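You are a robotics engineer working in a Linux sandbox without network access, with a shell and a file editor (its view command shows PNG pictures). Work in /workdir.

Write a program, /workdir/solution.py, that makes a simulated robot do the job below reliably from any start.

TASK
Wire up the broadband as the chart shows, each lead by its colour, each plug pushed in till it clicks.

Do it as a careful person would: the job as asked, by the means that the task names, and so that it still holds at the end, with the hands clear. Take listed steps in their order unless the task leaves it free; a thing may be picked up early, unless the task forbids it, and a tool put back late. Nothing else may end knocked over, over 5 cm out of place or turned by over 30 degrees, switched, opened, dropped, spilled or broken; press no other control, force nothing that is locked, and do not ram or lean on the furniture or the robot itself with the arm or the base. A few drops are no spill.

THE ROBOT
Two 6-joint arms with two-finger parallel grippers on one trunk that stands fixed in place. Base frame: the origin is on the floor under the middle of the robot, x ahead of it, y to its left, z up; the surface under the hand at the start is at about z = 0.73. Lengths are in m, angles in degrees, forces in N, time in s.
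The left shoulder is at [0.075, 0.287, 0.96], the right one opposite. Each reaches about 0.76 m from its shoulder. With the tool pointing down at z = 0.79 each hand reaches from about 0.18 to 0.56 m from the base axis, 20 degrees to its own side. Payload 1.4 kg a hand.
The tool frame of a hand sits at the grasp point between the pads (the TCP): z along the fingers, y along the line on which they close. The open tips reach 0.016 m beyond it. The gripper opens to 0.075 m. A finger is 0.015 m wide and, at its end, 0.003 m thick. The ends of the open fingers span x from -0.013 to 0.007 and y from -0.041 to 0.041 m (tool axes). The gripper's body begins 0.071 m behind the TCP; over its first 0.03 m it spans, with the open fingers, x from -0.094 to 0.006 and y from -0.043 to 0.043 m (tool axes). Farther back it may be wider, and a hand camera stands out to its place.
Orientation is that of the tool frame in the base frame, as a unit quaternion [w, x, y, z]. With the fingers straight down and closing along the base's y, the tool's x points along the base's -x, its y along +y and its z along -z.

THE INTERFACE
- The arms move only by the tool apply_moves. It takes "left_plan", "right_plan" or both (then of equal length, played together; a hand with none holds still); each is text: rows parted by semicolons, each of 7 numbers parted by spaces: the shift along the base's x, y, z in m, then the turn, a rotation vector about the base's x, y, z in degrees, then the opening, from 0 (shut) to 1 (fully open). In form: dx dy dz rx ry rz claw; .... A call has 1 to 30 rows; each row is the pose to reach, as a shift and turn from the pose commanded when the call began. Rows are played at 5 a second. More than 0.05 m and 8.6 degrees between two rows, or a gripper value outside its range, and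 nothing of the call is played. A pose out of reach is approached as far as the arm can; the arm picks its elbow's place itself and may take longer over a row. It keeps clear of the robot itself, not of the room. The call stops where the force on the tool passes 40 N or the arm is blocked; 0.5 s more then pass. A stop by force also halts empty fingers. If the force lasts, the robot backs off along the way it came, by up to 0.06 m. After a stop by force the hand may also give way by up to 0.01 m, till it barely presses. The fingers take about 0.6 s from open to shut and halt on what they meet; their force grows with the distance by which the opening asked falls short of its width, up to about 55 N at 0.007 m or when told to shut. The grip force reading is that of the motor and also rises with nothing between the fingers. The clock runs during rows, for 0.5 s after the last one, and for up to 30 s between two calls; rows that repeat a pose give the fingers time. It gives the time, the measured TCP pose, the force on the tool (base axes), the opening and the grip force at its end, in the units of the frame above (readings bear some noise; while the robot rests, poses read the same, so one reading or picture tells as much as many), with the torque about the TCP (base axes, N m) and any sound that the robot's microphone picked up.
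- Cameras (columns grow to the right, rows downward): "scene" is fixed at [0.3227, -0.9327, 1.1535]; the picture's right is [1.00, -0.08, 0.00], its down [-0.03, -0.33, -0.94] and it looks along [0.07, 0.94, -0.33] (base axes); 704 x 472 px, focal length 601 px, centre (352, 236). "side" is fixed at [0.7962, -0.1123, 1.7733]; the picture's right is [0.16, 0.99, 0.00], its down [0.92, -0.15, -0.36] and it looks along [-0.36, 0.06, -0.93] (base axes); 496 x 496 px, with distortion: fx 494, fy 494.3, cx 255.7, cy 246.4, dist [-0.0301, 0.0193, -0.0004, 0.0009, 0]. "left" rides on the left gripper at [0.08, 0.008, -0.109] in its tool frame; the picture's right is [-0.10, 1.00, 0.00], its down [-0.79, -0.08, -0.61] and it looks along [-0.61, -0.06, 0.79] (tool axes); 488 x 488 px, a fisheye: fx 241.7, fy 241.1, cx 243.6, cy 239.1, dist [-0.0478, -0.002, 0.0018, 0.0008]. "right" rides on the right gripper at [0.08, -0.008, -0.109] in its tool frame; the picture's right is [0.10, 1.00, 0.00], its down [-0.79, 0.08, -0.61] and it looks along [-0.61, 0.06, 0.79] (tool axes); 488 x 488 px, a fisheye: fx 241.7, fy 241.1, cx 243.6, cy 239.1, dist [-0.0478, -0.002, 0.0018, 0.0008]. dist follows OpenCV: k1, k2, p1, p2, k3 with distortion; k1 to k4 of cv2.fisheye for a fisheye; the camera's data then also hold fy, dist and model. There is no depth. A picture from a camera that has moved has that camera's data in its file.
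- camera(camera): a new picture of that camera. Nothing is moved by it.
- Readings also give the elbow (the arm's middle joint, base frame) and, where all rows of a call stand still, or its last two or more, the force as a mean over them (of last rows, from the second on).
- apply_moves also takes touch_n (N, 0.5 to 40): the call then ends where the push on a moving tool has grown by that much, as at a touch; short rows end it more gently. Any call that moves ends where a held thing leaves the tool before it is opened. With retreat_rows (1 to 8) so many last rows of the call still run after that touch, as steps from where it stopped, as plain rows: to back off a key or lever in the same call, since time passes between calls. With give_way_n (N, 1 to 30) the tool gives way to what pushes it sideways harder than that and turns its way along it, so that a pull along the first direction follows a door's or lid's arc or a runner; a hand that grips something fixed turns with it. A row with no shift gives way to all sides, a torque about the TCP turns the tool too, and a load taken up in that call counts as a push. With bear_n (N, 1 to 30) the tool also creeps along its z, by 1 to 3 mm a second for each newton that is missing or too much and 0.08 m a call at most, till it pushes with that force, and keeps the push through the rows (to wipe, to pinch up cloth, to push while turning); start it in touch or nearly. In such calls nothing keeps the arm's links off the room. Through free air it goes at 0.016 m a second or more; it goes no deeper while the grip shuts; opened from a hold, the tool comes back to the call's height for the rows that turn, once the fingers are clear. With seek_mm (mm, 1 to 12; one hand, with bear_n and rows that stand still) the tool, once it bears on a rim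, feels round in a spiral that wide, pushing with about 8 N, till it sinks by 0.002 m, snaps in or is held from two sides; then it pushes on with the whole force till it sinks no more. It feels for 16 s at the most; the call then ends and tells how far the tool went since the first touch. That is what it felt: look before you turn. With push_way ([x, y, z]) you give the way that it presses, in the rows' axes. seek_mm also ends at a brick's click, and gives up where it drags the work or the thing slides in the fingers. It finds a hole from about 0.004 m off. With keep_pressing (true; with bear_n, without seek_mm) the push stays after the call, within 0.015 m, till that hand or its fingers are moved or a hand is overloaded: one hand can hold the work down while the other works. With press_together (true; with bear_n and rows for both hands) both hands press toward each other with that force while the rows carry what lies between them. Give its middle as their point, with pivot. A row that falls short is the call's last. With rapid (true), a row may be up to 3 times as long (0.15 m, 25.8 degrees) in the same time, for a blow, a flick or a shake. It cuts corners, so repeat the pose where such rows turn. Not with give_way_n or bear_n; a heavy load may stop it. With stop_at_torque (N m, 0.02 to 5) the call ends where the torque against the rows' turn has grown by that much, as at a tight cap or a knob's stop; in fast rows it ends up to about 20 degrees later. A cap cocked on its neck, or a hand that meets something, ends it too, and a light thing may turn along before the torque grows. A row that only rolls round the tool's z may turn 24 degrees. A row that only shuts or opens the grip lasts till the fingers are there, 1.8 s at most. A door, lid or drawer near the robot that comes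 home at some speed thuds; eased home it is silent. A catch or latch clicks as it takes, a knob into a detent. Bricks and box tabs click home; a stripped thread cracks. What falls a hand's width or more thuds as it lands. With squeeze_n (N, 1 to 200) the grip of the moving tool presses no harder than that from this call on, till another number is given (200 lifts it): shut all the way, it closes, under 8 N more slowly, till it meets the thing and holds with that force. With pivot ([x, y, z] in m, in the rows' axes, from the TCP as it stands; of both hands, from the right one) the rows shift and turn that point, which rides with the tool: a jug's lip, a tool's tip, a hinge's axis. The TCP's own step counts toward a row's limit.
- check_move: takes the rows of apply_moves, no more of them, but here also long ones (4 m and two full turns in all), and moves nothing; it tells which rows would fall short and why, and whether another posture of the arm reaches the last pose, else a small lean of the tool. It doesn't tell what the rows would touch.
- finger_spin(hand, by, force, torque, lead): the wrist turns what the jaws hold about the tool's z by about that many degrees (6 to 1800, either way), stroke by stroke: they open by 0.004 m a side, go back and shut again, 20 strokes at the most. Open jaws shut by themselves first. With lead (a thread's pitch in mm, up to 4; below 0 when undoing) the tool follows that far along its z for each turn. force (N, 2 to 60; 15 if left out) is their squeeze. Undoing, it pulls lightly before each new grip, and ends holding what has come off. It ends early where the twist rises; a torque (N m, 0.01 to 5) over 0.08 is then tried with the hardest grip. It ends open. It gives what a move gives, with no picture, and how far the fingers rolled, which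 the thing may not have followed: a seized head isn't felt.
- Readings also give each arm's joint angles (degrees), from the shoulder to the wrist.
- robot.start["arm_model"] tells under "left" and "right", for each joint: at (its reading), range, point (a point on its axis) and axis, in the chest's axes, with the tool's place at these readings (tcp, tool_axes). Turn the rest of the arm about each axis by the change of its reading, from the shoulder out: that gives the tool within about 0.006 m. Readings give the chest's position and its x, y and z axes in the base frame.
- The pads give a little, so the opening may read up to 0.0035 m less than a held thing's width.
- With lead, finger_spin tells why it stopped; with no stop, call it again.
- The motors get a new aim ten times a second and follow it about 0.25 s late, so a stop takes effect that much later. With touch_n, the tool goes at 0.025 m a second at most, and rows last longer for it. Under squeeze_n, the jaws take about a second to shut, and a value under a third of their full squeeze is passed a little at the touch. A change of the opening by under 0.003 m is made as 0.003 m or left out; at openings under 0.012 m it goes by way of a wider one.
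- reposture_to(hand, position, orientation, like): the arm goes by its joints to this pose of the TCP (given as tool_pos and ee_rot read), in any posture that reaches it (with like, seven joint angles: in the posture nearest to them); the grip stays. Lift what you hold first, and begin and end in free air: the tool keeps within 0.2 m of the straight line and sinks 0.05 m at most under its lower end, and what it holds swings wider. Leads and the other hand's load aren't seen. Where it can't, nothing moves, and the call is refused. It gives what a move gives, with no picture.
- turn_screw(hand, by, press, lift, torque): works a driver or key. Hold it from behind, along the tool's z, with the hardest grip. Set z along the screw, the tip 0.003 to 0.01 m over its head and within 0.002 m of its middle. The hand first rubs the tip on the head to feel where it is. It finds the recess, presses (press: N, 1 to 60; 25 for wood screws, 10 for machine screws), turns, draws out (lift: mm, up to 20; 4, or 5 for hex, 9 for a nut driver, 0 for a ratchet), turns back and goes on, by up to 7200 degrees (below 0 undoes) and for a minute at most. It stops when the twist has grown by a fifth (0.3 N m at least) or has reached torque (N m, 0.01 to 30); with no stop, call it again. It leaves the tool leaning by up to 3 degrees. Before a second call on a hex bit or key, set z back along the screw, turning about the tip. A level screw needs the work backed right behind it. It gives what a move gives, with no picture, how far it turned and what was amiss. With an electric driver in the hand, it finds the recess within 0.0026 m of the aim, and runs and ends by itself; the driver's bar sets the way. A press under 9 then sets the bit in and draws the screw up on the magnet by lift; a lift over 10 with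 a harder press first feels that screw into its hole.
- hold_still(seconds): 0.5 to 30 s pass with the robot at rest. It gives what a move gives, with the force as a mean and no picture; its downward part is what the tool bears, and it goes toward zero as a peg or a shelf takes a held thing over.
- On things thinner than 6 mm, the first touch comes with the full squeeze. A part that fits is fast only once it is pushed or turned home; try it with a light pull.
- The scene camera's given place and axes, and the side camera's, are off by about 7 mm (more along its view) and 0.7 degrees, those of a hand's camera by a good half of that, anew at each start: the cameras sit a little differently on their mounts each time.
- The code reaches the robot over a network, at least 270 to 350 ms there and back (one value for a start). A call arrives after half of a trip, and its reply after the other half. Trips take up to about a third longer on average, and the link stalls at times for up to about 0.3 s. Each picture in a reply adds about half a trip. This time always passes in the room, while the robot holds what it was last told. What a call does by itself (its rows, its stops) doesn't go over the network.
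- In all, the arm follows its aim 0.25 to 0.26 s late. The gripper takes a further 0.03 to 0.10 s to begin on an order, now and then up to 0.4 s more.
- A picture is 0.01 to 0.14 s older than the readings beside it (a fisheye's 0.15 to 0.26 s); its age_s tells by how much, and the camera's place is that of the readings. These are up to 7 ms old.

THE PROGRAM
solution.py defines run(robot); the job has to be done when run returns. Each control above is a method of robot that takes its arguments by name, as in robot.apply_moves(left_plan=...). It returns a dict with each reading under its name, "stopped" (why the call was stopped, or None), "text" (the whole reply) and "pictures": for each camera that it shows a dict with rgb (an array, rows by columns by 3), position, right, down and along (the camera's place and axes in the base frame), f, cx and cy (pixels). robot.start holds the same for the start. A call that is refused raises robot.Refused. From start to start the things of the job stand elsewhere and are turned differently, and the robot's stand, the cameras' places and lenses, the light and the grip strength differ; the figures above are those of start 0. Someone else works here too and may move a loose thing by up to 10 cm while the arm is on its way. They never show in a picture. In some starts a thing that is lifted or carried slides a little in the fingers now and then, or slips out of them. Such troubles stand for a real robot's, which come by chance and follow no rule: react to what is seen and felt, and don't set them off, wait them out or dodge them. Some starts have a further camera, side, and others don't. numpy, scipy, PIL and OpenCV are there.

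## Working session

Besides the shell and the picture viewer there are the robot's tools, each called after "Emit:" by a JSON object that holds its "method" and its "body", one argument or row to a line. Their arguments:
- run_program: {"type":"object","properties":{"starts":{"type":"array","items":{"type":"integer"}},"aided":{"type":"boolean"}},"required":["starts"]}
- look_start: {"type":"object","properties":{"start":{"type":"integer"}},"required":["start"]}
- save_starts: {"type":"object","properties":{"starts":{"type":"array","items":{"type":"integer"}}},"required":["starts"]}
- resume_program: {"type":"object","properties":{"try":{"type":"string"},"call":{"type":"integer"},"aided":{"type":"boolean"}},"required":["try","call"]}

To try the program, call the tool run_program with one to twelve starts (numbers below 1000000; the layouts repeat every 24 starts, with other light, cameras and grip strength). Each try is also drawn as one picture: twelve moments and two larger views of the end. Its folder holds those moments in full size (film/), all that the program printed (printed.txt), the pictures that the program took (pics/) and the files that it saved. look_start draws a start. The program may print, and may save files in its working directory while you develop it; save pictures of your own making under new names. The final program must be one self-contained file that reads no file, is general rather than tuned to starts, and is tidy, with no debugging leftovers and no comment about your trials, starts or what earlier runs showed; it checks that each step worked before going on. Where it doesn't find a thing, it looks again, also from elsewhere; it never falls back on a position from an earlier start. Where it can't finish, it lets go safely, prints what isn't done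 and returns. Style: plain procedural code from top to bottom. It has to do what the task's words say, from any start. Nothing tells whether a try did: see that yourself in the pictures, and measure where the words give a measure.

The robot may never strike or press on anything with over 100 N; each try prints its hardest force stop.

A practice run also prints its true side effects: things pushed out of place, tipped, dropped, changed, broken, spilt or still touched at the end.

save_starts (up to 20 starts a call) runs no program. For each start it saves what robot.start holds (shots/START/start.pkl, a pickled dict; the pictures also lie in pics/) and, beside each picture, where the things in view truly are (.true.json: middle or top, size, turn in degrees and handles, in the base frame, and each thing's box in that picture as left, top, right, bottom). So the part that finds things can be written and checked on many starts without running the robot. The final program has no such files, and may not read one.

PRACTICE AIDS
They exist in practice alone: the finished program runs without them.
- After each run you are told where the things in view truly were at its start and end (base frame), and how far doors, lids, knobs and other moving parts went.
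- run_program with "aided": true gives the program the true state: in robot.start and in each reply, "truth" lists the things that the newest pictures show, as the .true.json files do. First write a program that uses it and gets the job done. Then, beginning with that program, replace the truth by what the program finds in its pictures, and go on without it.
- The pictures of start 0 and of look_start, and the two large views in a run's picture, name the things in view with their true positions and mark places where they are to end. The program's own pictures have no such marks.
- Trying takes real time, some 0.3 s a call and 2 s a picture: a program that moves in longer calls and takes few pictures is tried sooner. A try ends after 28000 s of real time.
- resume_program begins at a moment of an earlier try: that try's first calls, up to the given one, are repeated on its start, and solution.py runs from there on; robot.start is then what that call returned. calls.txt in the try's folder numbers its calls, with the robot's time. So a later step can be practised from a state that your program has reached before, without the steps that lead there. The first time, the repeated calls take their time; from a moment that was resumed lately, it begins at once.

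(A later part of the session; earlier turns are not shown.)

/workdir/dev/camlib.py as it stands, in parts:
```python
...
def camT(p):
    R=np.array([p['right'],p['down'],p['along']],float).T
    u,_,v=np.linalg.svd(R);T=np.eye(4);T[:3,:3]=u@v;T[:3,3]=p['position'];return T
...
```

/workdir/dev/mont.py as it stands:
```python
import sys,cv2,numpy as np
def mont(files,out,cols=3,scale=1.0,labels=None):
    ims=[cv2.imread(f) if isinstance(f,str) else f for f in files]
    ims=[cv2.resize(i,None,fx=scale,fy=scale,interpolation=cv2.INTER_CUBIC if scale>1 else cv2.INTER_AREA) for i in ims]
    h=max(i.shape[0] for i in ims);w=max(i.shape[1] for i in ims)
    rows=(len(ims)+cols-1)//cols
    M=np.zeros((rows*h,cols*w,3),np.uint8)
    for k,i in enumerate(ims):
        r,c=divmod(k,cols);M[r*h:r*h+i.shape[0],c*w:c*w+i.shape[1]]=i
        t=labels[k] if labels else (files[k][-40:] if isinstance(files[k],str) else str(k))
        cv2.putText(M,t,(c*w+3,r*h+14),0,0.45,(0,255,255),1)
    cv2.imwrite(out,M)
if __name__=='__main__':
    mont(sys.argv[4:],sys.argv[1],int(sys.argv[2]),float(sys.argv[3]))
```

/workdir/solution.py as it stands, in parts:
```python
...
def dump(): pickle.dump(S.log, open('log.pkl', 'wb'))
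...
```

```bash
cd /workdir; mkdir -p src; cat > src/00_head.py <<'E'
"""Wires up the broadband: five leads, ten plugs, each pushed home in the socket that the chart gives it.

Lengths are in mm, angles in degrees and poses are 4 x 4 matrices. The arms' readings are some degrees off, so
every picture of a hand camera is matched with a model of the board that carries the devices, and all aiming
is done in the board's frame: x into the sockets, y to the left, z up, the origin on the table.
"""
import itertools

import cv2
import numpy as np
from scipy.spatial.transform import Rotation

E
cat > src/10_geom.py <<'E'

# ---------------------------------------------------------------- geometry and pictures

def pose(position=(0, 0, 0), turn=(0, 0, 0)):
    """Pose from a position and a rotation vector."""
    out = np.eye(4)
    out[:3, :3] = Rotation.from_rotvec(turn, degrees=True).as_matrix()
    out[:3, 3] = position
    return out


def turn_of(frame):
    return Rotation.from_matrix(frame[:3, :3]).as_rotvec(degrees=True)


def inverse(frame):
    return np.linalg.inv(frame)


def carry(frame, points):
    return np.asarray(points, float) @ frame[:3, :3].T + frame[:3, 3]


def unit(vectors):
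    return vectors / (np.linalg.norm(vectors, axis=-1, keepdims=True) + 1e-12)


def nudged(frame, step, pivot=None):
    """The frame shifted by step[:3] and turned by step[3:] about the pivot (its own origin if none is given)."""
    pivot = frame[:3, 3] if pivot is None else pivot
    return pose(pivot + step[:3], step[3:]) @ pose(-pivot) @ frame


def lens(picture, points):
    """Pixels of points given in a fisheye camera's own frame."""
    x, y, z = points[..., 0], points[..., 1], points[..., 2]
    radius = np.sqrt(x * x + y * y) + 1e-9
    angle = np.minimum(np.arctan2(radius, z), 1.5)
    k, square = [float(v) for v in picture['dist']], angle * angle
    scale = angle * (1 + square * (k[0] + square * (k[1] + square * (k[2] + square * k[3])))) / radius
    return np.stack([picture['f'] * scale * x + picture['cx'], picture['fy'] * scale * y + picture['cy']], -1)


def project(picture, camera, points):
    return lens(picture, (np.asarray(points, float) - camera[:3, 3]) @ camera[:3, :3])


def rays(picture, pixels):
    """Unit rays, in the camera's own frame, through the pixels."""
    x = (pixels[..., 0] - picture['cx']) / picture['f']
    y = (pixels[..., 1] - picture['cy']) / picture['fy']
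    radius = np.hypot(x, y) + 1e-9
    k, angle = picture['dist'], radius
    for _ in range(6):
        square = angle * angle
        angle = radius / (1 + square * (k[0] + square * (k[1] + square * (k[2] + square * k[3]))))
    return np.stack([np.sin(angle) * x / radius, np.sin(angle) * y / radius, np.cos(angle)], -1)


def sample(image, pixels, how=cv2.INTER_LINEAR):
    """Image values at a two-dimensional array of pixels; zero outside the image."""
    return cv2.remap(image, pixels.astype(np.float32), None, how)


def blurred(image, sigma):
    return cv2.GaussianBlur(image, (0, 0), sigma)


def prepared(picture):
    """The picture with the forms of it that the searches below work on."""
    rgb = picture['rgb'].astype(np.float32)
    rows, columns = np.indices(rgb.shape[:2])
    inside = np.hypot(columns - picture['cx'], rows - picture['cy']) < LENS_RADIUS
    log = np.log(blurred(rgb, 0.8) + 12)
    tint = np.dstack([log.mean(2), log[..., 0] - log[..., 1], log[..., 1] - log[..., 2]])
    return dict(picture, colour=rgb, grey=rgb.mean(2), tint=tint, inside=inside)


def peak_offset(before, at, after):
    """Where the parabola through three neighbouring values has its top."""
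    return np.clip(0.5 * (before - after) / np.minimum(before - 2 * at + after, -1e-9), -1, 1)


def find_edges(picture, camera, points, tangents, reach, image, signed):
    """Looks across each model edge for the strongest step; gives its pixel, the normal and the step's size."""
    pixels = project(picture, camera, points)
    along = unit(project(picture, camera, points + 0.1 * tangents) - pixels)
    normals = np.stack([along[:, 1], -along[:, 0]], 1)
    offsets = np.arange(-reach - 1, reach + 1.01, 0.25)
    lines = pixels[:, None] + normals[:, None] * offsets[:, None]
    profile = sum(sample(image, lines + side * along[:, None], cv2.INTER_CUBIC) for side in (-1, 0, 1)) / 3
    profile = profile.reshape(len(points), len(offsets), -1)
    level = np.sqrt((profile[:, 8:] + profile[:, :-8]).mean(2) + 10)
    change = profile[:, 8:] - profile[:, :-8]
    if signed:
        step = change.mean(2) / level
    else:
        step = np.sqrt(change.mean(2) ** 2 + 6 * change.var(2)) / level
    best, index = step.argmax(1), np.arange(len(points))
    inner = np.clip(best, 1, step.shape[1] - 2)
    offset = offsets[4:-4][inner] + 0.25 * peak_offset(*(step[index, inner + k] for k in (-1, 0, 1)))
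    return pixels + normals * offset[:, None], normals, np.where(best == inner, step[index, inner], 0)


def solve(residuals, start, spread, softness, rounds=6):
    """Robust least squares, with a prior of the given spread about zero; also gives the covariance."""
    values, prior = np.array(start, float), np.diag(1 / np.square(np.array(spread, float)))
    for _ in range(rounds):
        errors = residuals(values)
        slopes = np.array([residuals(values + 0.01 * e) - errors for e in np.eye(len(values))]).T / 0.01
        weighted = slopes.T / (1 + (errors / softness) ** 2)
        information = weighted @ slopes + prior
        values = values - np.linalg.solve(information, weighted @ errors + prior @ values)
    return values, np.linalg.inv(information)

E
cat > src/20_hand.py <<'E'

# ---------------------------------------------------------------- the hand in its own camera

def finger_outline(hand, width, side):
    """One finger's outer and inner outline, as its hand's camera sees them, in the tool frame."""
    thickness, gap = FINGER_THICKNESS[side == SIDE[hand]], FINGER_GAP[side == SIDE[hand]]
    outer = np.array([[7.1, side * (width / 2 + t), z] for t, z in zip(thickness, FINGER_HEIGHTS)])
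    inner = np.array([[x, side * (width / 2 + gap), z] for x, z in FINGER_FRONT])
    return outer, inner


def hand_edges(hand, width, mount):
    """Points and tangents on the outlines of the fingers and the wrist, the dark side to the tangent's right."""
    points, tangents = [], []
    for side in (1, -1):
        outer, inner = finger_outline(hand, width, side)
        for line, sense in [(outer, side)] + [(inner, -side)] * (width > 40):
            for a, b in zip(line[:-1], line[1:]):
                points += [a + part * (b - a) for part in (0.15, 0.38, 0.62, 0.85)]
                tangents += [unit(b - a) * sense] * 4
        points.append([7.0, side * (width / 2 + 0.8), FINGER_TIP])
        tangents.append([0, 1, 0])
        offset = mount[:2, 3] - [WRIST_X, 0]
        angle = np.arctan2(offset[1], offset[0]) + side * np.arccos(WRIST_RADIUS / np.linalg.norm(offset))
        for z in np.linspace(-100, -122, 6):
            points.append([WRIST_X + WRIST_RADIUS * np.cos(angle), WRIST_RADIUS * np.sin(angle), z])
            tangents.append([0, 0, -side])
    return np.array(points, float), np.array(tangents, float)


def fit_mount(hand, nominal, shots):
    """The camera's true pose in the tool frame from (picture, opening) pairs, and the share of edges that fit."""
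    best = (nominal, 0.0)
    smooth = [blurred(picture['grey'], 0.7) for picture, _ in shots]
    for guess in [(0, 0, 0), (5, 0, 5), (-5, 0, -5), (5, 0, -5), (-5, 0, 5)]:
        step = np.array([*guess, 0, 0, 0], float)
        for reach in (14, 10, 6, 4, 2, 2):
            mount, found = nudged(nominal, step), []
            for (picture, width), image in zip(shots, smooth):
                points, tangents = hand_edges(hand, width, mount)
                pixels, normals, strength = find_edges(picture, mount, points, tangents, reach, image, True)
                keep = strength > 0.8
                found.append((points[keep], pixels[keep], normals[keep]))
            points, pixels, normals = (np.concatenate(part) for part in zip(*found))

            def misfit(values):
                return ((project(shots[0][0], nudged(nominal, values), points) - pixels) * normals).sum(1) / 0.5

            step, _ = solve(misfit, step, [4, 4, 4, 0.3, 0.3, 0.3], 0.4 * reach, 4)
        share = np.sum(np.abs(misfit(step)) < 1) / sum(len(hand_edges(hand, w, mount)[0]) for _, w in shots)
        if share > best[1]:
            best = (nudged(nominal, step), share)
    return best


def hand_mask(picture, hand, mount, width):
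    """Where the hand's own fingers and body hide the room."""
    mask = np.zeros(picture['grey'].shape, np.uint8)
    shapes = [HAND_BODY, HAND_WRIST]
    for side in (1, -1):
        outer, inner = finger_outline(hand, width, side)
        tip = [[x, side * (width / 2 + y), FINGER_TIP] for x in (7, -8) for y in (0, 2.5)]
        sections = [tip] + [[[x, y, z] for x in (a[0], -13 + 0.65 * (z - 10)) for y in (a[1], inner[0, 1])]
                            for a in [*outer, outer[-1] - [0, 0, 12]] for z in [a[2]]]
        shapes += [a + b for a, b in zip(sections[:-1], sections[1:])]
    for shape in shapes:
        corners = np.round(project(picture, mount, shape) * 16).astype(np.int32)
        cv2.fillConvexPoly(mask, cv2.convexHull(corners), 1, shift=4)
    return mask > 0

E
cat > src/01_const.py <<'E'
# The hand, in its tool frame. Of each pair the second entry is the finger on the robot's outer side.
SIDE = {'left': 1, 'right': -1}
LENS_RADIUS = 250
FINGER_TIP = 15.1
FINGER_HEIGHTS = (12, 0, -13, -26, -40, -50, -60)
FINGER_THICKNESS = ((2.63, 4.72, 7.31, 13.0, 18.8, 23.3, 25.2), (3.89, 5.9, 8.39, 13.9, 19.7, 23.7, 23.8))
FINGER_GAP = (0.31, 1.41)
FINGER_FRONT = ((-13.0, 10), (-23.4, -5), (-32.6, -20), (-42.4, -35))
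WRIST_X, WRIST_RADIUS = -41.0, 27.8
HAND_BODY = [[x, y, z] for x in (8, -60) for y in (-48, 48) for z in (-62, -95)]
HAND_WRIST = [[-35, y, z] for y in (-30, 30) for z in (-90, -150)]

E
cat > src/02_board.py <<'E'
# The board and its devices as rounded boxes: x from, x to, y from, y to, z from, z to, edge radius.
BOXES = {
    'board': (-8, 192, -404, 404, 0, 11, 0),
    'TELEPHONE': (0, 120, 269, 380, 11, 69, 3),
    'ROUTER': (0, 130, 52, 240, 11, 69, 3),
    'FIBRE': (100, 190, -87, 22, 11, 69, 3),
    'DRIVE': (0, 130, -231, -119, 11, 69, 3),
    'BACKUP': (0, 128, -379, -266, 11, 69, 3),
}
DARK_DEVICES = ('TELEPHONE', 'ROUTER', 'DRIVE')
# Sockets by device and label: kind, y and z.
SOCKETS = {
    ('TELEPHONE', 'LINE'): ('RJ45', 324, 44),
    ('ROUTER', 'PHONE'): ('RJ45', 205, 44),
    ('ROUTER', 'WAN'): ('RJ45', 147, 44),
    ('ROUTER', 'LAN'): ('RJ45', 89, 44),
    ('FIBRE', 'LAN'): ('RJ45', -5, 44),
    ('FIBRE', 'POWER'): ('barrel', -60, 44),
    ('DRIVE', 'LAN'): ('RJ45', -146, 44),
    ('DRIVE', 'USB'): ('USB-C', -205, 44),
    ('BACKUP', '12 V'): ('barrel', -294, 44),
    ('BACKUP', 'USB'): ('USB-A', -352, 44),
}
HOLES = {'RJ45': (12.6, 9.0), 'barrel': (6.6, 6.6), 'USB-C': (9.4, 3.6), 'USB-A': (13, 5.5)}
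# Printed words: device, face, text, y, z on a front or x on a top, and type size.
PRINT = [(d, 'front', t, y, 61, 11.5) for (d, t), (k, y, z) in SOCKETS.items()] + [
    (d, 'top', t, y, BOXES[d][0] + 9, {'PHONE': 11.8, 'POWER': 11.4}.get(t, 14.5)) for (d, t), (k, y, z) in SOCKETS.items()] + [
    ('TELEPHONE', 'top', 'TELEPHONE', 324, 33, 11.7), ('ROUTER', 'top', 'ROUTER', 147, 33, 17.2), ('FIBRE', 'top', 'FIBRE', -32, 135, 21.4),
    ('DRIVE', 'top', 'DRIVE', -175, 33, 21.6), ('BACKUP', 'top', 'BACKUP', -323, 33, 16.8)]
E
cat > src/03_font.py <<'E'
# Letters as an advance and pen strokes (x y x y ...), in hundredths of the type size.
LETTERS = {
    ' ': (28,),
    '1': (56, '12 52 30 63 30 6', '12 5 47 5'),
    '2': (56, '11 52 17 61 28 64 39 61 44 51 40 40 15 18 10 6 46 6'),
    'A': (72, '10 6 36 63 62 6', '20 23 52 23'),
    'B': (72, '42 36 52 39 56 49 54 59 43 63 14 63 14 6 44 6 56 9 61 20 57 31 42 36 14 36'),
    'C': (72, '61 53 52 62 39 64 20 57 11 35 20 12 39 5 53 8 62 17'),
    'D': (72, '14 6 14 63 36 63 54 56 61 35 54 13 37 6 14 6'),
    'E': (67, '56 63 14 63 14 6 57 6', '14 35 52 35'),
    'F': (61, '52 63 14 63 14 6', '14 32 50 32'),
    'H': (72, '14 6 14 63', '58 6 58 63', '14 35 58 35'),
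    'I': (28, '14 63 14 6'),
    'K': (72, '14 6 14 63', '60 63 16 26', '32 37 62 6'),
    'L': (61, '14 63 14 6 52 6'),
    'N': (72, '14 6 14 63 58 6 58 63'),
    'O': (78, '39 64 59 57 67 35 59 12 39 5 19 12 11 35 19 57 39 64'),
    'P': (67, '14 6 14 63 42 63 53 58 56 47 52 35 41 30 14 30'),
    'R': (72, '14 6 14 63 45 63 56 58 59 48 55 37 44 32 14 32', '42 30 60 6'),
    'S': (67, '54 53 46 63 33 64 19 61 13 50 20 40 48 30 56 19 49 7 33 4 17 8 10 18'),
    'T': (61, '7 63 54 63', '30 63 30 6'),
    'U': (72, '13 63 13 26 19 10 36 5 53 10 59 26 59 63'),
    'V': (67, '8 63 33 6 59 63'),
    'W': (94, '8 63 26 6 47 62 68 6 86 63'),
}

E
cat > src/30_board.py <<'E'

# ---------------------------------------------------------------- the board in a hand camera

def drawn_mark(half_size, draw):
    """A mark drawn finely and reduced to the matching grid; draw gets a canvas and a map from mm to its pixels."""
    columns, rows = (2 * int(np.ceil(h / GRID)) + 1 for h in half_size)
    canvas = np.zeros((rows * 8, columns * 8), np.uint8)
    middle = np.array([columns, rows]) * 4 - 0.5
    draw(canvas, lambda mm: np.round((middle + np.array(mm) * [1, -1] * 8 / GRID) * 16).astype(np.int32))
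    return cv2.resize(canvas.astype(np.float32) / 255, (columns, rows), interpolation=cv2.INTER_AREA)


def word_mark(text, size):
    length = sum(LETTERS[letter][0] for letter in text)

    def draw(canvas, to_pixels):
        left = -length / 2
        for letter in text:
            for stroke in LETTERS[letter][1:]:
                points = (np.array(stroke.split(), float).reshape(-1, 2) + [left, -34.5]) * size / 100
                cv2.polylines(canvas, [to_pixels(points)], False, 255, int(0.13 * size * 8 / GRID), shift=4)
            left += LETTERS[letter][0]

    return drawn_mark((length * size / 200 + 1, 0.345 * size + 2), draw)


def hole_mark(kind, outlined):
    half = np.array(HOLES[kind]) / 2
    angles = np.radians(np.arange(0, 360, 15))
    shape = np.c_[np.cos(angles), np.sin(angles)] if kind == 'barrel' else np.array([[1, 1], [-1, 1], [-1, -1], [1, -1]])

    def draw(canvas, to_pixels):
        if outlined:
            cv2.fillPoly(canvas, [to_pixels(shape * (half + 1))], 255, shift=4)
        cv2.fillPoly(canvas, [to_pixels(shape * half)], 0 if outlined else 255, shift=4)

    return drawn_mark(half + 3.5, draw)


def board_marks():
    """The words and sockets on the devices: middle, the way down their rows, and how they look."""
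    marks = []
    for device, face, text, y, place, size in PRINT:
        box, ink = BOXES[device], 1 if device in DARK_DEVICES else -1
        middle, down = ([box[0], y, place], [0, 0, -1]) if face == 'front' else ([place, y, box[5]], [-1, 0, 0])
        marks.append((np.array(middle, float), np.array(down, float), ink * word_mark(text, size)))
    for (device, _), (kind, y, z) in SOCKETS.items():
        outlined = device in ('TELEPHONE', 'ROUTER')
        look = hole_mark(kind, outlined) * (1 if outlined else -1)
        marks.append((np.array([BOXES[device][0], y, z], float), np.array([0, 0, -1.0]), look))
    return marks


def first_hit(origin, directions):
    """For rays from the origin: how far (in their lengths) the nearest box is, its index and the axis of the face."""
    corners = np.array(list(BOXES.values()), float)[:, :6].reshape(-1, 3, 2)
    spans = (corners[None] - origin[:, None]) / (directions[:, None, :, None] + 1e-12)
    enter, leave = spans.min(3), spans.max(3).min(2)
    distance = np.where((enter.max(2) < leave) & (leave > 0), enter.max(2), np.inf)
    box, index = distance.argmin(1), np.arange(len(directions))
    return distance[index, box], box, enter[index, box].argmax(1)


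def board_outline(eye):
    """Points and tangents on those edges of the boxes that stand out against what lies behind them."""
    points, tangents = [], []
    for name, box in BOXES.items():
        radius = box[6]
        core = np.reshape(box[:6], (3, 2)) + [radius, -radius]
        for axis, ends in itertools.product(range(3), itertools.product((0, 1), repeat=2)):
            others = [a for a in range(3) if a != axis]
            corner, outward = np.zeros(3), np.zeros(3)
            corner[others], outward[others] = core[others, ends], np.array(ends) * 2 - 1
            facing = ((eye - corner) * outward)[others] > radius
            if facing[0] == facing[1] or core[axis, 1] - core[axis, 0] < 20:
                continue
            normal = unit(np.cross(corner - eye, np.eye(3)[axis]))
            corner += radius * normal * np.sign(normal @ outward)
            for place in np.arange(core[axis, 0] + 4, core[axis, 1] - 3, 14 if name == 'board' else 8):
                points.append(corner + place * np.eye(3)[axis])
                tangents.append(np.eye(3)[axis])
    points, tangents = np.array(points), np.array(tangents)
    seen = first_hit(eye, points - eye)[0] > 1 - 6 / np.linalg.norm(points - eye, axis=1)
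    return points[seen], tangents[seen]


def match_marks(picture, camera, marks, clear, reach):
    """Finds the marks within reach pixels of where the camera pose puts them: index, pixel and likeness."""
    found, across = [], np.array([0, -1.0, 0])
    eye = camera[:3, 3]
    for index, (middle, down, look) in enumerate(marks):
        centre, right, below = project(picture, camera, [middle, middle + across, middle + down])
        scale = np.linalg.norm([right - centre, below - centre], axis=1)
        if scale.min() < 0.3 or np.cross(across, down) @ (middle - eye) < 0 or np.abs(centre - 244).max() > 250:
            continue
        margin = np.minimum(np.ceil(reach / scale / GRID).astype(int) + 1, 50)
        u, v = ((np.arange(n + 2 * m) - (n - 1) / 2 - m) * GRID for n, m in zip(look.shape[::-1], margin))
        points = middle + u[None, :, None] * across + v[:, None, None] * down
        pixels = project(picture, camera, points)
        inner = np.s_[margin[1]:-margin[1], margin[0]:-margin[0]]
        mask = (sample(clear, pixels[inner]) > 0.99).astype(np.float32)
        sigma = 0.9 / scale / GRID
        template = cv2.GaussianBlur(look, (0, 0), sigmaX=sigma[0], sigmaY=sigma[1], borderType=cv2.BORDER_CONSTANT)
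        share = (np.abs(template) * mask).sum() / np.abs(template).sum()
        if share < 0.5 or first_hit(eye, (middle - eye)[None])[0][0] < 0.98:
            continue
        patch = sample(picture['grey'], pixels, cv2.INTER_CUBIC)
        score = np.nan_to_num(cv2.matchTemplate(patch, template, cv2.TM_CCOEFF_NORMED, mask=mask), posinf=0, neginf=0)
        row, column = np.unravel_index(score.argmax(), score.shape)
        if 0 < row < score.shape[0] - 1 and 0 < column < score.shape[1] - 1 and score[row, column] > 0.55:
            shift_u = column - margin[0] + peak_offset(*score[row, column - 1:column + 2])
            shift_v = row - margin[1] + peak_offset(*score[row - 1:row + 2, column])
            pixel = project(picture, camera, middle + GRID * (shift_u * across + shift_v * down))
            found.append((index, pixel, min(score[row, column], 1.0) * share ** 0.25))
    return found


def track_board(picture, prior, marks, hidden, reaches, spread):
    """Refines the camera's pose in the board's frame; gives it, the marks that agree with it and its covariance."""
    step, pivot = np.zeros(6), carry(prior, [0, 0, 100])
    smooth = blurred(picture['colour'], 0.7)
    for reach in reaches:
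        camera = nudged(prior, step, pivot)
        size = 2 * min(reach, 4) + 1
        clear = cv2.erode((picture['inside'] & ~hidden).astype(np.float32), np.ones((size, size)))
        found = match_marks(picture, camera, marks, clear, reach)
        middles = np.array([marks[index][0] for index, _, _ in found]).reshape(-1, 3)
        centres = np.array([pixel for _, pixel, _ in found]).reshape(-1, 2)
        trust = np.array([1 / (0.15 + 1.5 * (1 - likeness)) for _, _, likeness in found])[:, None]
        points, tangents = board_outline(camera[:3, 3])
        seen = sample(clear, project(picture, camera, points)[None])[0] > 0.99
        if not seen.any():
            return prior, 0, np.diag(np.square(spread))
        pixels, normals, strength = find_edges(picture, camera, points[seen], tangents[seen], reach, smooth, False)
        keep = strength > 0.7
        points, pixels, normals = points[seen][keep], pixels[keep], normals[keep]

        def misfit(values):
            moved = nudged(prior, values, pivot)
            edges = ((project(picture, moved, points) - pixels) * normals).sum(1) / 1.2
            return np.r_[((project(picture, moved, middles) - centres) * trust).ravel(), edges]

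        for softness in (reach, 1):
            step, covariance = solve(misfit, step, spread, np.r_[np.full(centres.size, 1.5), np.full(len(points), 0.5)] * softness, 4)
    camera = nudged(prior, step, pivot)
    agreeing = np.linalg.norm(project(picture, camera, middles) - centres, axis=1) < 1.2
    picture['debug'] = (found, points, pixels, normals, tangents[seen][keep])
    return camera, int(agreeing.sum()), covariance


def search_board(picture, camera, hidden, seed):
    """The camera's rough pose in the board's frame, from its pose in the robot's, by the board's pattern of colours."""
    random = np.random.default_rng(seed)
    eye = np.array([-300, camera[1, 3], 250])
    aims = random.uniform([-50, -440, 0], [150, 440, 70], (1200, 3)) * np.where(np.arange(1200) % 2, 1, [[0.3], [1], [0.4]]).T
    directions = aims - eye
    distance, box, axis = first_hit(eye, directions)
    on_table = np.isinf(distance)
    points = eye + directions * np.where(on_table, -eye[2] / directions[:, 2], distance)[:, None]
    light = np.where(on_table, 0, np.array([0.3, -1, -1, 0.5, -0.1, 0.5])[box] - 0.3 * (axis != 2))
    red = np.where(on_table, -0.1, np.array([0.25, 0.05, 0.05, 0.07, 0.03, 0.07])[box])
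    keep = np.flatnonzero(points[:, 0] < 190)[:700]
    points, expected = points[keep].astype(np.float32), np.c_[light, red][keep].astype(np.float32)
    image = np.dstack([blurred(picture['tint'][..., :2].copy(), 1.5), picture['inside'] & ~hidden]).astype(np.float32)
    start = pose(-np.array(BOARD_NEAR, float)) @ camera
    mean, spread = np.zeros(6), np.diag([45.0, 110, 10, 4, 4, 6]) ** 2
    for count in (4000, 2000, 1000, 600, 600, 600, 600, 600, 600, 600):
        steps = random.multivariate_normal(mean, spread, count)
        axes = (Rotation.from_rotvec(steps[:, 3:], degrees=True).as_matrix() @ start[:3, :3]).astype(np.float32)
        seen = sample(image, lens(picture, (points - (start[:3, 3] + steps[:, None, :3]).astype(np.float32)) @ axes))
        weight = seen[..., 2:] / (seen[..., 2:].sum(1, keepdims=True) + 1e-6)
        a, b = (v - (v * weight).sum(1, keepdims=True) for v in (seen[..., :2], expected[None]))
        likeness = (a * b * weight).sum(1) / np.sqrt((a * a * weight).sum(1) * (b * b * weight).sum(1) + 1e-12)
        best = steps[np.argsort(-likeness.sum(1) * np.minimum(seen[..., 2].mean(1) / 0.35, 1))[:40]]
        mean, spread = best[:20].mean(0), 1.3 * np.cov(best.T)
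    return nudged(start, mean)

E
cat >> src/01_const.py <<'E'
BOARD_NEAR = (560, -40, 730)
GRID = 0.5
E
cat > dev/build.py <<'E'
import glob,sys,os
def text(upto='99',extra=''):
    return ''.join(open(f).read() for f in sorted(glob.glob('/workdir/src/*.py')) if os.path.basename(f)[:2]<=upto)+extra
def load(upto='99'):
    import types
    open('/workdir/dev/_lib.py','w').write(text(upto))
    import importlib;sys.path.insert(0,'/workdir/dev');import _lib;return _lib
if __name__=='__main__':
    open('/workdir/solution.py','w').write(text('99',''.join(open(f).read() for f in sys.argv[1:])))
E
cat > dev/common.py <<'E'
import sys;sys.path.insert(0,'/workdir/dev')
import build,pickle,time,glob,os,numpy as np,cv2
from mont import mont
import camlib
L_=build.load()
from _lib import *
def nominal(h):
    s=1 if h=='left' else -1
    al=np.array([-0.6092,-0.0595*s,0.7908]);ri=np.array([-0.0973*s,0.9953,0.0005]);
    R=np.array([ri,np.cross(al,ri),al]).T;u,_,v=np.linalg.svd(R)
    T=np.eye(4);T[:3,:3]=u@v;T[:3,3]=[80.2,7.9*s,-109];return T
def readcam(p):
    T=camlib.camT(p);T[:3,3]*=1000;return T
def show(p,k=2,g=0.6): return cv2.resize((255*(p['rgb'][...,::-1]/255.)**g).astype('u1'),None,fx=k,fy=k,interpolation=cv2.INTER_CUBIC)
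def dots(im,uv,c=(0,0,255),k=2,r=1):
    for u in np.reshape(uv,(-1,2)): cv2.circle(im,tuple((((u+0.5)*k-0.5)*16).round().astype(int).tolist()),int(r*16),c,-1,cv2.LINE_AA,4)
E
cat > dev/t_board.py <<'E'
from common import *
marks=board_marks()
ims=[];DB=[]
for run in ['005_start4']+['006_start%d'%s for s in (1,7,10,11,12,19)]:
    L=pickle.load(open(f'runs/{run}/log.pkl','rb'))
    for h in('left','right'):
        E=[e for e in L if e['cam']==h and e['tag']!='other']
        for e in E: e['p']=prepared(e['pic']);e['w']=e['r'][h+'_grip_width']*1000
        sh=[(e['p'],e['w']) for e in E if e['tag']=='grip' and e['w']>10] or [(E[0]['p'],E[0]['w']),(E[6]['p'],E[6]['w'])]
        t=time.time();M,share=fit_mount(h,nominal(h),sh);print(run,h,(M-nominal(h))[:3,3],turn_of(M@inverse(nominal(h))),share,time.time()-t)
        corr=None
        for e in E:
            if e['tag']=='grip':continue
            p=e['p'];hid=hand_mask(p,h,M,e['w']);C=readcam(p)@inverse(nominal(h))@M
            t=time.time()
            if corr is None:
                T0=search_board(p,C,hid,0)
            else: T0=pose(corr[0])@C@corr[1]
            t1=time.time()
            T,n,cov=track_board(p,T0,marks,hid,(10,5,3),[15,15,15,3,3,3])
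            if corr is None:
                print('   ',n,len(p['debug'][0]),(T-T0)[:3,3],turn_of(T@inverse(T0)),t1-t,time.time()-t1)
                im=show(p);im[cv2.resize(hid.astype('u1'),None,fx=2,fy=2)>0]//=2;dots(im,project(p,T0,board_outline(T0[:3,3])[0]),(255,0,0));dots(im,project(p,T,board_outline(T[:3,3])[0]));dots(im,[f[1] for f in p['debug'][0]],(0,255,0),r=2);ims.append(im[280:700])
            if n>=3 or corr is None:
                tool=C@inverse(M);Tt=T@inverse(M);R=np.eye(4);R[:3,:3]=tool[:3,:3].T@Tt[:3,:3]
                corr=(Tt[:3,3]-tool[:3,3],inverse(M)@R@M)
            DB.append(dict(run=run,h=h,pic=e['pic'],T=T,M=M,w=e['w'],n=n,r=e['r'],truth=e['truth'],C=C))
        print('    n',[d['n'] for d in DB if d['run']==run and d['h']==h])
mont(ims[:8],'view/a.png',2,1)
pickle.dump(DB,open('dev/DB.pkl','wb'))
E
cd /workdir; python dev/t_board.py
```

```text
005_start4 left [ 5.0579  1.4714 -4.2555] [-0.6116  0.3676 -0.3013] 0.9069767441860465 0.10096216201782227
    10 17 [-4.3407  5.2928 -2.1242] [-0.3668 -0.7579 -0.414 ] 1.2787232398986816 0.20500993728637695
    n [10, 9, 8, 6, 7, 12, 12, 9, 8, 4, 9, 12, 15, 15, 10, 6, 8, 14, 17, 14, 13, 12, 8, 16, 19, 18, 14, 9, 0, 10, 8, 17]
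005_start4 right [ 1.7541  3.6856 -1.9518] [-0.0148  0.3785 -0.2082] 0.9186046511627907 0.09753847122192383
    9 13 [ 16.9903 -21.0215  11.4806] [1.277  2.8553 2.3449] 1.2435669898986816 0.20160317420959473
    n [9, 7, 6, 4, 6, 10, 12, 7, 6, 6, 6, 8, 12, 7, 8, 8, 4, 14, 14, 11, 11, 9, 11, 16, 17, 15, 14, 8, 10, 11, 6, 18, 14, 12, 11, 10, 7, 14]
006_start1 left [-3.3426 -0.6146 -0.9294] [-0.7968 -0.1424 -0.3296] 0.8803418803418803 0.12692904472351074
    12 21 [2.1285 0.8066 5.9077] [ 0.0252  0.8807 -0.0923] 1.1409900188446045 0.2429947853088379
    n [12, 9, 7, 12, 8, 14, 10]
006_start1 right [-4.9893  2.3577  0.3206] [0.4218 0.1609 0.1452] 0.8461538461538461 0.1297304630279541
    17 23 [ 3.1835 12.5732 18.3969] [-1.1706  2.6816 -1.3685] 1.1662142276763916 0.28781867027282715
    n [17, 8, 8, 12, 10, 16, 12]
006_start7 left [-0.6164  1.0554  1.1541] [-0.667  -0.1199  0.1015] 0.905982905982906 0.1245265007019043
    12 19 [ 1.1244 -3.0809 10.4202] [0.3005 1.4498 0.4209] 1.143458366394043 0.24557018280029297
    n [12, 12, 10, 14, 12, 16, 13]
006_start7 right [ 1.9735 -2.7966 -2.0779] [0.3843 0.1664 0.0082] 0.8717948717948718 0.12502574920654297
    11 19 [ 7.0561  4.4846 23.8729] [-0.7115  3.7842 -0.5353] 1.1419219970703125 0.22638225555419922
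    n [11, 10, 6, 12, 11, 14, 13]
006_start10 left [ 7.2847 -1.582  -3.3298] [-0.254  -0.1211 -0.0186] 0.9017094017094017 0.12168645858764648
    16 22 [ 4.0155 -5.7714 12.6061] [0.2387 2.0415 0.4636] 1.1442627906799316 0.2701842784881592
    n [16, 12, 8, 13, 11, 15, 14]
006_start10 right [ 2.4165 -1.7367 -0.1503] [-0.0924 -0.3172 -0.1376] 0.9017094017094017 0.12184977531433105
    12 19 [ 9.3772  5.245  24.1414] [-0.5233  4.0865 -0.4917] 1.154477834701538 0.23389339447021484
    n [12, 6, 7, 10, 7, 14, 12]
006_start11 left [-2.9515  0.7446  0.948 ] [-1.0541 -0.0911 -0.0958] 0.8974358974358975 0.12550044059753418
    10 19 [-4.2684  5.4385 -6.0446] [-0.4702 -1.3393 -0.6246] 1.151261329650879 0.23308706283569336
    n [10, 10, 7, 10, 9, 13, 15]
006_start11 right [ 0.0673 -0.8279 -3.0073] [ 0.5479  0.3998 -0.1679] 0.905982905982906 0.12580156326293945
    14 23 [-5.2027 11.2511  8.5971] [-1.2188  0.3891 -1.1684] 1.1664645671844482 0.2825794219970703
    n [14, 11, 6, 13, 12, 16, 15]
006_start12 left [ 2.8014 -2.3327 -3.4869] [-0.3451 -0.3515  0.1672] 0.8717948717948718 0.1230621337890625
    14 23 [-10.5318   6.4943 -17.6218] [-0.6009 -3.3729 -0.6971] 1.1554503440856934 0.27252769470214844
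    n [14, 8, 6, 12, 8, 12, 11]
006_start12 right [-4.1084  0.7169  3.2671] [ 0.316  -0.0967  0.0111] 0.8760683760683761 0.12352848052978516
    17 23 [-0.065  11.5858 10.3123] [-1.0388  1.2737 -1.2656] 1.159003496170044 0.29695963859558105
    n [17, 11, 8, 14, 12, 14, 14]
006_start19 left [ 0.6037  1.5045 -2.3918] [-0.4932 -0.2018 -0.1754] 0.8418803418803419 0.13541364669799805
    11 17 [12.0774 12.3327 16.3912] [-1.2734  3.5801 -1.7178] 1.1953332424163818 0.2477283477783203
    n [11, 8, 6, 11, 8, 11, 9]
006_start19 right [-1.7683  1.54   -0.8375] [0.3532 0.2201 0.0443] 0.8461538461538461 0.12430930137634277
    17 22 [ 9.2828  9.9253 22.9116] [-1.0672  4.2496 -1.0432] 1.1681571006774902 0.2992687225341797
    n [17, 9, 7, 14, 12, 14, 10]/workdir/dev/_lib.py:174: RuntimeWarning: invalid value encountered in sqrt
  level = np.sqrt((profile[:, 8:] + profile[:, :-8]).mean(2) + 10)
```

View /workdir/view/a.png

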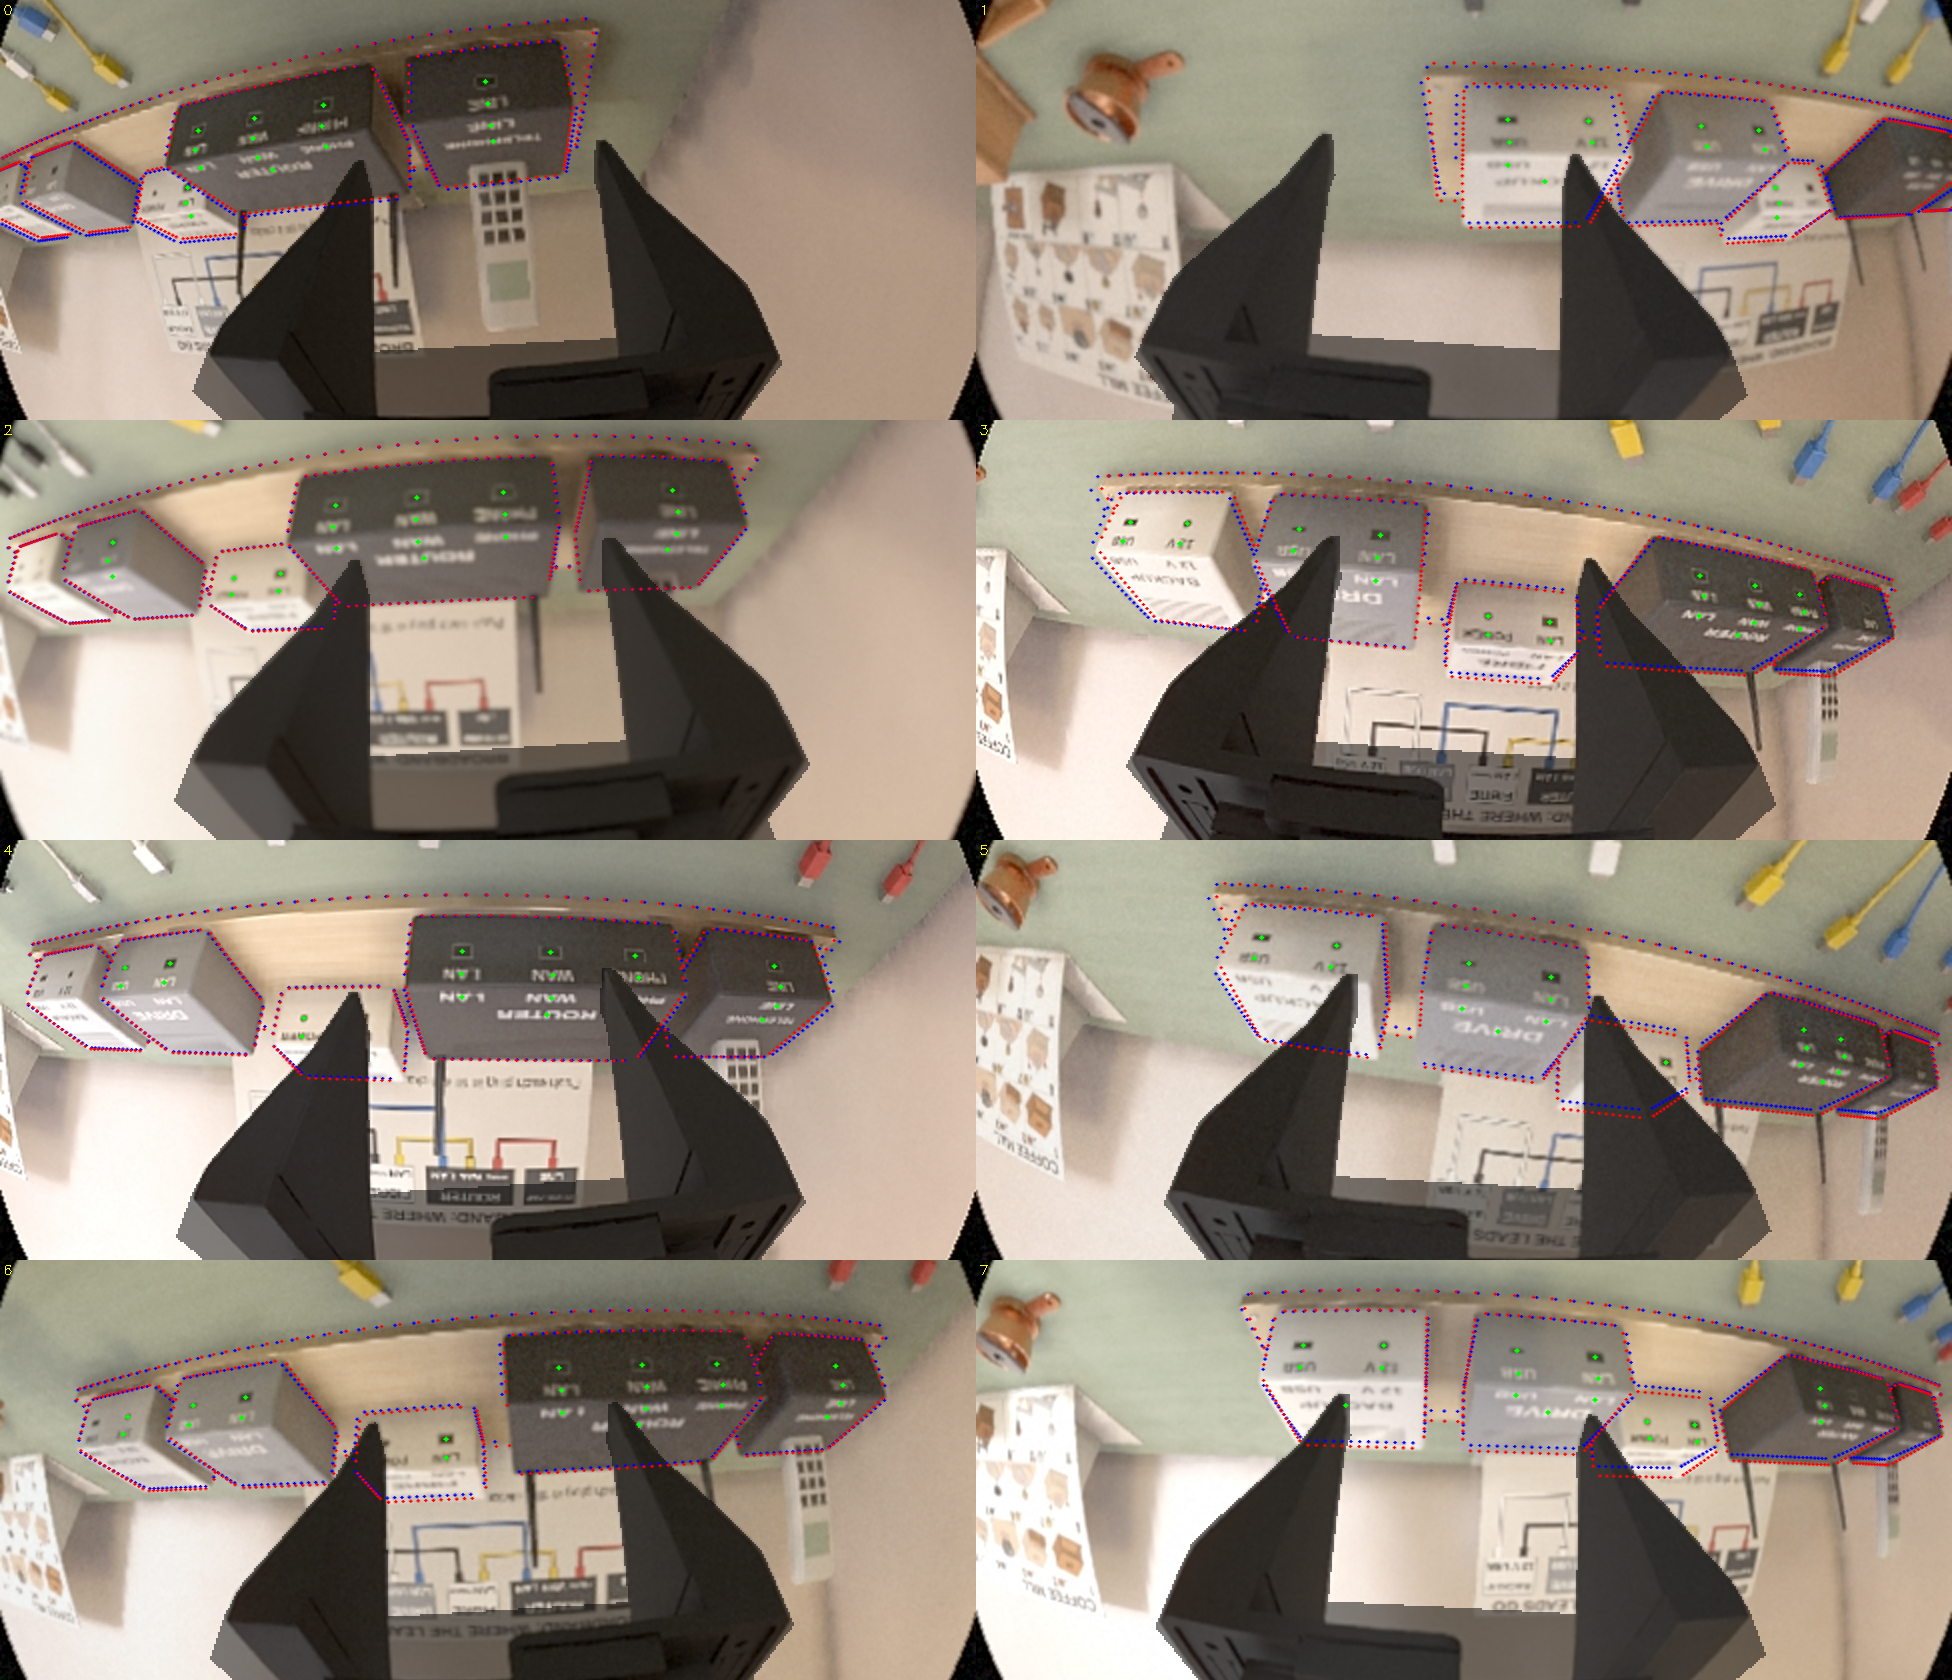

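```bash
cd /workdir; sed -i 's/level = np.sqrt((profile\[:, 8:\] + profile\[:, :-8\]).mean(2) + 10)/level = np.sqrt(np.abs(profile[:, 8:] + profile[:, :-8]).mean(2) + 10)/' src/10_geom.py
sed -i 's/offset = mount\[:2, 3\] - \[WRIST_X, 0\]/offset = mount[:2, 3] - [WRIST_X, 0.24 * SIDE[hand]]/; s/points.append(\[WRIST_X + WRIST_RADIUS \* np.cos(angle), WRIST_RADIUS \* np.sin(angle), z\])/points.append([*(mount[:2, 3] - offset + WRIST_RADIUS * np.array([np.cos(angle), np.sin(angle)])), z])/' src/20_hand.py
cat > dev/ba.py <<'E'
from common import *
import _lib as lib
import scipy.sparse as sp
from scipy.sparse.linalg import spsolve
DB=pickle.load(open('dev/DB.pkl','rb'))
names=list(BOXES);socks=list(SOCKETS)
def getP(): return np.r_[np.array(list(lib.BOXES.values()),float).ravel(),np.array([v[1:] for v in lib.SOCKETS.values()],float).ravel(),np.array([p[3:5] for p in lib.PRINT],float).ravel()]
def setP(P):
    B=P[:42].reshape(6,7)
    for k,n in enumerate(names): lib.BOXES[n]=tuple(B[k])
    for k,n in enumerate(socks): lib.SOCKETS[n]=(lib.SOCKETS[n][0],*P[42+2*k:44+2*k])
    for k,p in enumerate(lib.PRINT): lib.PRINT[k]=(*p[:3],*P[62+2*k:64+2*k],p[5])
def middles(P):
    B=P[:42].reshape(6,7);out=[]
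    for k,p in enumerate(lib.PRINT):
        b=B[names.index(p[0])];y,pl=P[62+2*k:64+2*k]
        out.append([b[0],y,pl] if p[1]=='front' else [pl,y,b[5]])
    for k,n in enumerate(socks): out.append([B[names.index(n[0])][0],*P[42+2*k:44+2*k]])
    return np.array(out)
def ids(points,tang):
    B=np.array(list(lib.BOXES.values()),float);ax=tang.argmax(1)
    lo=B[:,0:6:2];hi=B[:,1:6:2]
    d=np.maximum(lo[None]-points[:,None],points[:,None]-hi[None]);d2=np.minimum(np.abs(lo[None]-points[:,None]),np.abs(points[:,None]-hi[None]))
    d2[np.arange(len(ax)),:,ax]=0
    box=(np.maximum(d,0).sum(2)*5+d2.sum(2)).argmin(1)
    end=(points>(lo+hi)[box]/2).astype(int)
    return box,ax,end
def edgepts(P,eye,points,I):
    box,ax,end=I;B=P[:42].reshape(6,7)[box];r=B[:,6:7];sg=end*2-1.0;T=np.eye(3)[ax]
    c=np.where(end,B[:,1:6:2],B[:,0:6:2])-sg*r;c=np.where(T>0,points,c);sg=sg*(1-T)
    n=unit(np.cross(c-eye,T));return c+r*n*np.sign((n*sg).sum(1))[:,None]
for d in DB: d['p']=prepared(d['pic']);d['hid']=hand_mask(d['p'],d['h'],d['M'],d['w'])
P=getP();P0=P.copy()
sig=np.full(len(P),5.0);sig[4]=0.001;sig[6]=0.001;sig[14]=0.001
for it,reach in enumerate([5,4,3,2,2]):
    marks=board_marks();obs=[]
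    for d in DB:
        d['T'],d['n'],_=track_board(d['p'],d['T'],marks,d['hid'],(reach+3,reach) if it<2 else (reach,),[15,15,15,3,3,3])
        if d['n']<4: continue
        f,pts,pix,nor,tan=d['p']['debug']
        obs.append((d,np.array([x[0] for x in f]),np.array([x[1] for x in f]),np.array([1/(0.15+1.5*(1-x[2])) for x in f])[:,None],pts,pix,nor,ids(pts,tan)))
    def res(o,P,T):
        d,ix,c,tr,pts,pix,nor,I=o
        return np.r_[((project(d['p'],T,middles(P)[ix])-c)*tr).ravel(),((project(d['p'],T,edgepts(P,T[:3,3],pts,I))-pix)*nor).sum(1)/1.2]
    for sub in range(2):
        H=np.diag(1/sig**2);b=-(P-P0)/sig**2;keep=[];rm=[];re=[]
        # hold scale and y origin
        for w,val in ((np.eye(len(P))[42]-np.eye(len(P))[60],float(os.environ.get('SPAN',676))),(np.eye(len(P))[42]+np.eye(len(P))[60],-28)):
            H+=1e6*np.outer(w,w);b-=1e6*w*(w@P-val)
        for o in obs:
            T=o[0]['T'];r=res(o,P,T);n=o[2].size;wt=1/(1+(r/np.r_[np.full(n,1.5),np.full(len(r)-n,0.5)]/(1 if it>1 else 2))**2)
            JP=np.array([res(o,P+e*0.01,T)-r for e in np.eye(len(P))]).T/0.01
            JT=np.array([res(o,P,nudged(T,e*0.01))-r for e in np.eye(6)]).T/0.01
            A=JT.T@(JT*wt[:,None])+np.eye(6)*1e-3;Bm=JP.T@(JT*wt[:,None]);g=JT.T@(wt*r);Ai=np.linalg.inv(A)
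            H+=JP.T@(JP*wt[:,None])-Bm@Ai@Bm.T;b-=JP.T@(wt*r)-Bm@Ai@g;keep.append((Ai,Bm,g));rm.append((r[:n].reshape(-1,2)/o[3]));re.append(r[n:]*1.2)
        dP=np.linalg.solve(H,b);P=P+dP
        for o,(Ai,Bm,g) in zip(obs,keep): o[0]['T']=nudged(o[0]['T'],-Ai@(g+Bm.T@dP))
    setP(P);print(it,len(obs),np.median(np.abs(np.vstack(rm)),0),np.median(np.abs(np.concatenate(re))),np.mean([d['n'] for d in DB]))
for k,v in lib.BOXES.items(): print(k,np.round(v,1))
for k,v in lib.SOCKETS.items(): print(k,np.round(v[1:],2))
for p in lib.PRINT: print(p[:3],np.round(p[3:],2))
for d in DB: d.pop('p');d.pop('hid')
pickle.dump(DB,open('dev/DB.pkl','wb'));pickle.dump(P,open('dev/P.pkl','wb'))
E
time python dev/ba.py
```

```text
0 153 [0.0763 0.0874] 0.34182065100932524 10.844155844155845
1 153 [0.068  0.0465] 0.2651639386433326 18.123376623376622
2 153 [0.0631 0.0417] 0.22829761694846185 18.324675324675326
3 153 [0.0629 0.0407] 0.19759838250324158 18.506493506493506
4 153 [0.0629 0.0406] 0.19353937929387938 18.525974025974026
board [  -2.3  199.5 -409.2  409.8   -0.    11.7    0. ]
TELEPHONE [  0.  120.1 265.3 381.5  12.6  74.9   5.7]
ROUTER [ -0.  130.6  50.7 243.3  12.4  74.8   5.9]
FIBRE [103.1 193.6 -87.6  22.6  12.2  74.9   3.6]
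DRIVE [   0.3  130.7 -234.8 -119.6   12.1   74.6    4.3]
BACKUP [   0.4  127.9 -381.3 -266.    13.1   74.6    3.5]
('TELEPHONE', 'LINE') [324.    46.38]
('ROUTER', 'PHONE') [205.31  46.37]
('ROUTER', 'WAN') [146.58  46.29]
('ROUTER', 'LAN') [87.89 46.34]
('FIBRE', 'LAN') [-5.21 46.33]
('FIBRE', 'POWER') [-59.93  46.32]
('DRIVE', 'LAN') [-148.8    46.09]
('DRIVE', 'USB') [-205.41   46.06]
('BACKUP', '12 V') [-295.48   45.99]
('BACKUP', 'USB') [-352.     46.01]
('TELEPHONE', 'front', 'LINE') [324.11  64.03  11.5 ]
('ROUTER', 'front', 'PHONE') [205.58  63.9   11.5 ]
('ROUTER', 'front', 'WAN') [146.9   63.87  11.5 ]
('ROUTER', 'front', 'LAN') [88.   63.88 11.5 ]
('FIBRE', 'front', 'LAN') [-5.13 63.99 11.5 ]
('FIBRE', 'front', 'POWER') [-59.61  63.84  11.5 ]
('DRIVE', 'front', 'LAN') [-148.56   63.74   11.5 ]
('DRIVE', 'front', 'USB') [-205.16   63.75   11.5 ]
('BACKUP', 'front', '12 V') [-295.24   63.55   11.5 ]
('BACKUP', 'front', 'USB') [-351.62   63.59   11.5 ]
('TELEPHONE', 'top', 'LINE') [324.21  11.41  14.5 ]
('ROUTER', 'top', 'PHONE') [205.56  11.22  11.8 ]
('ROUTER', 'top', 'WAN') [146.76  11.33  14.5 ]
('ROUTER', 'top', 'LAN') [88.17 11.39 14.5 ]
('FIBRE', 'top', 'LAN') [ -5.08 114.9   14.5 ]
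('FIBRE', 'top', 'POWER') [-59.49 114.21  11.4 ]
('DRIVE', 'top', 'LAN') [-148.46   11.77   14.5 ]
('DRIVE', 'top', 'USB') [-205.35   11.81   14.5 ]
('BACKUP', 'top', '12 V') [-295.21   11.73   14.5 ]
('BACKUP', 'top', 'USB') [-351.87   11.82   14.5 ]
('TELEPHONE', 'top', 'TELEPHONE') [324.19  36.09  11.7 ]
('ROUTER', 'top', 'ROUTER') [146.7   35.94  17.2 ]
('FIBRE', 'top', 'FIBRE') [-31.87 139.11  21.4 ]
('DRIVE', 'top', 'DRIVE') [-177.08   36.28   21.6 ]
('BACKUP', 'top', 'BACKUP') [-323.46   36.34   16.8 ]
real	1m48.257s
user	2m21.600s
sys	0m1.111s
```

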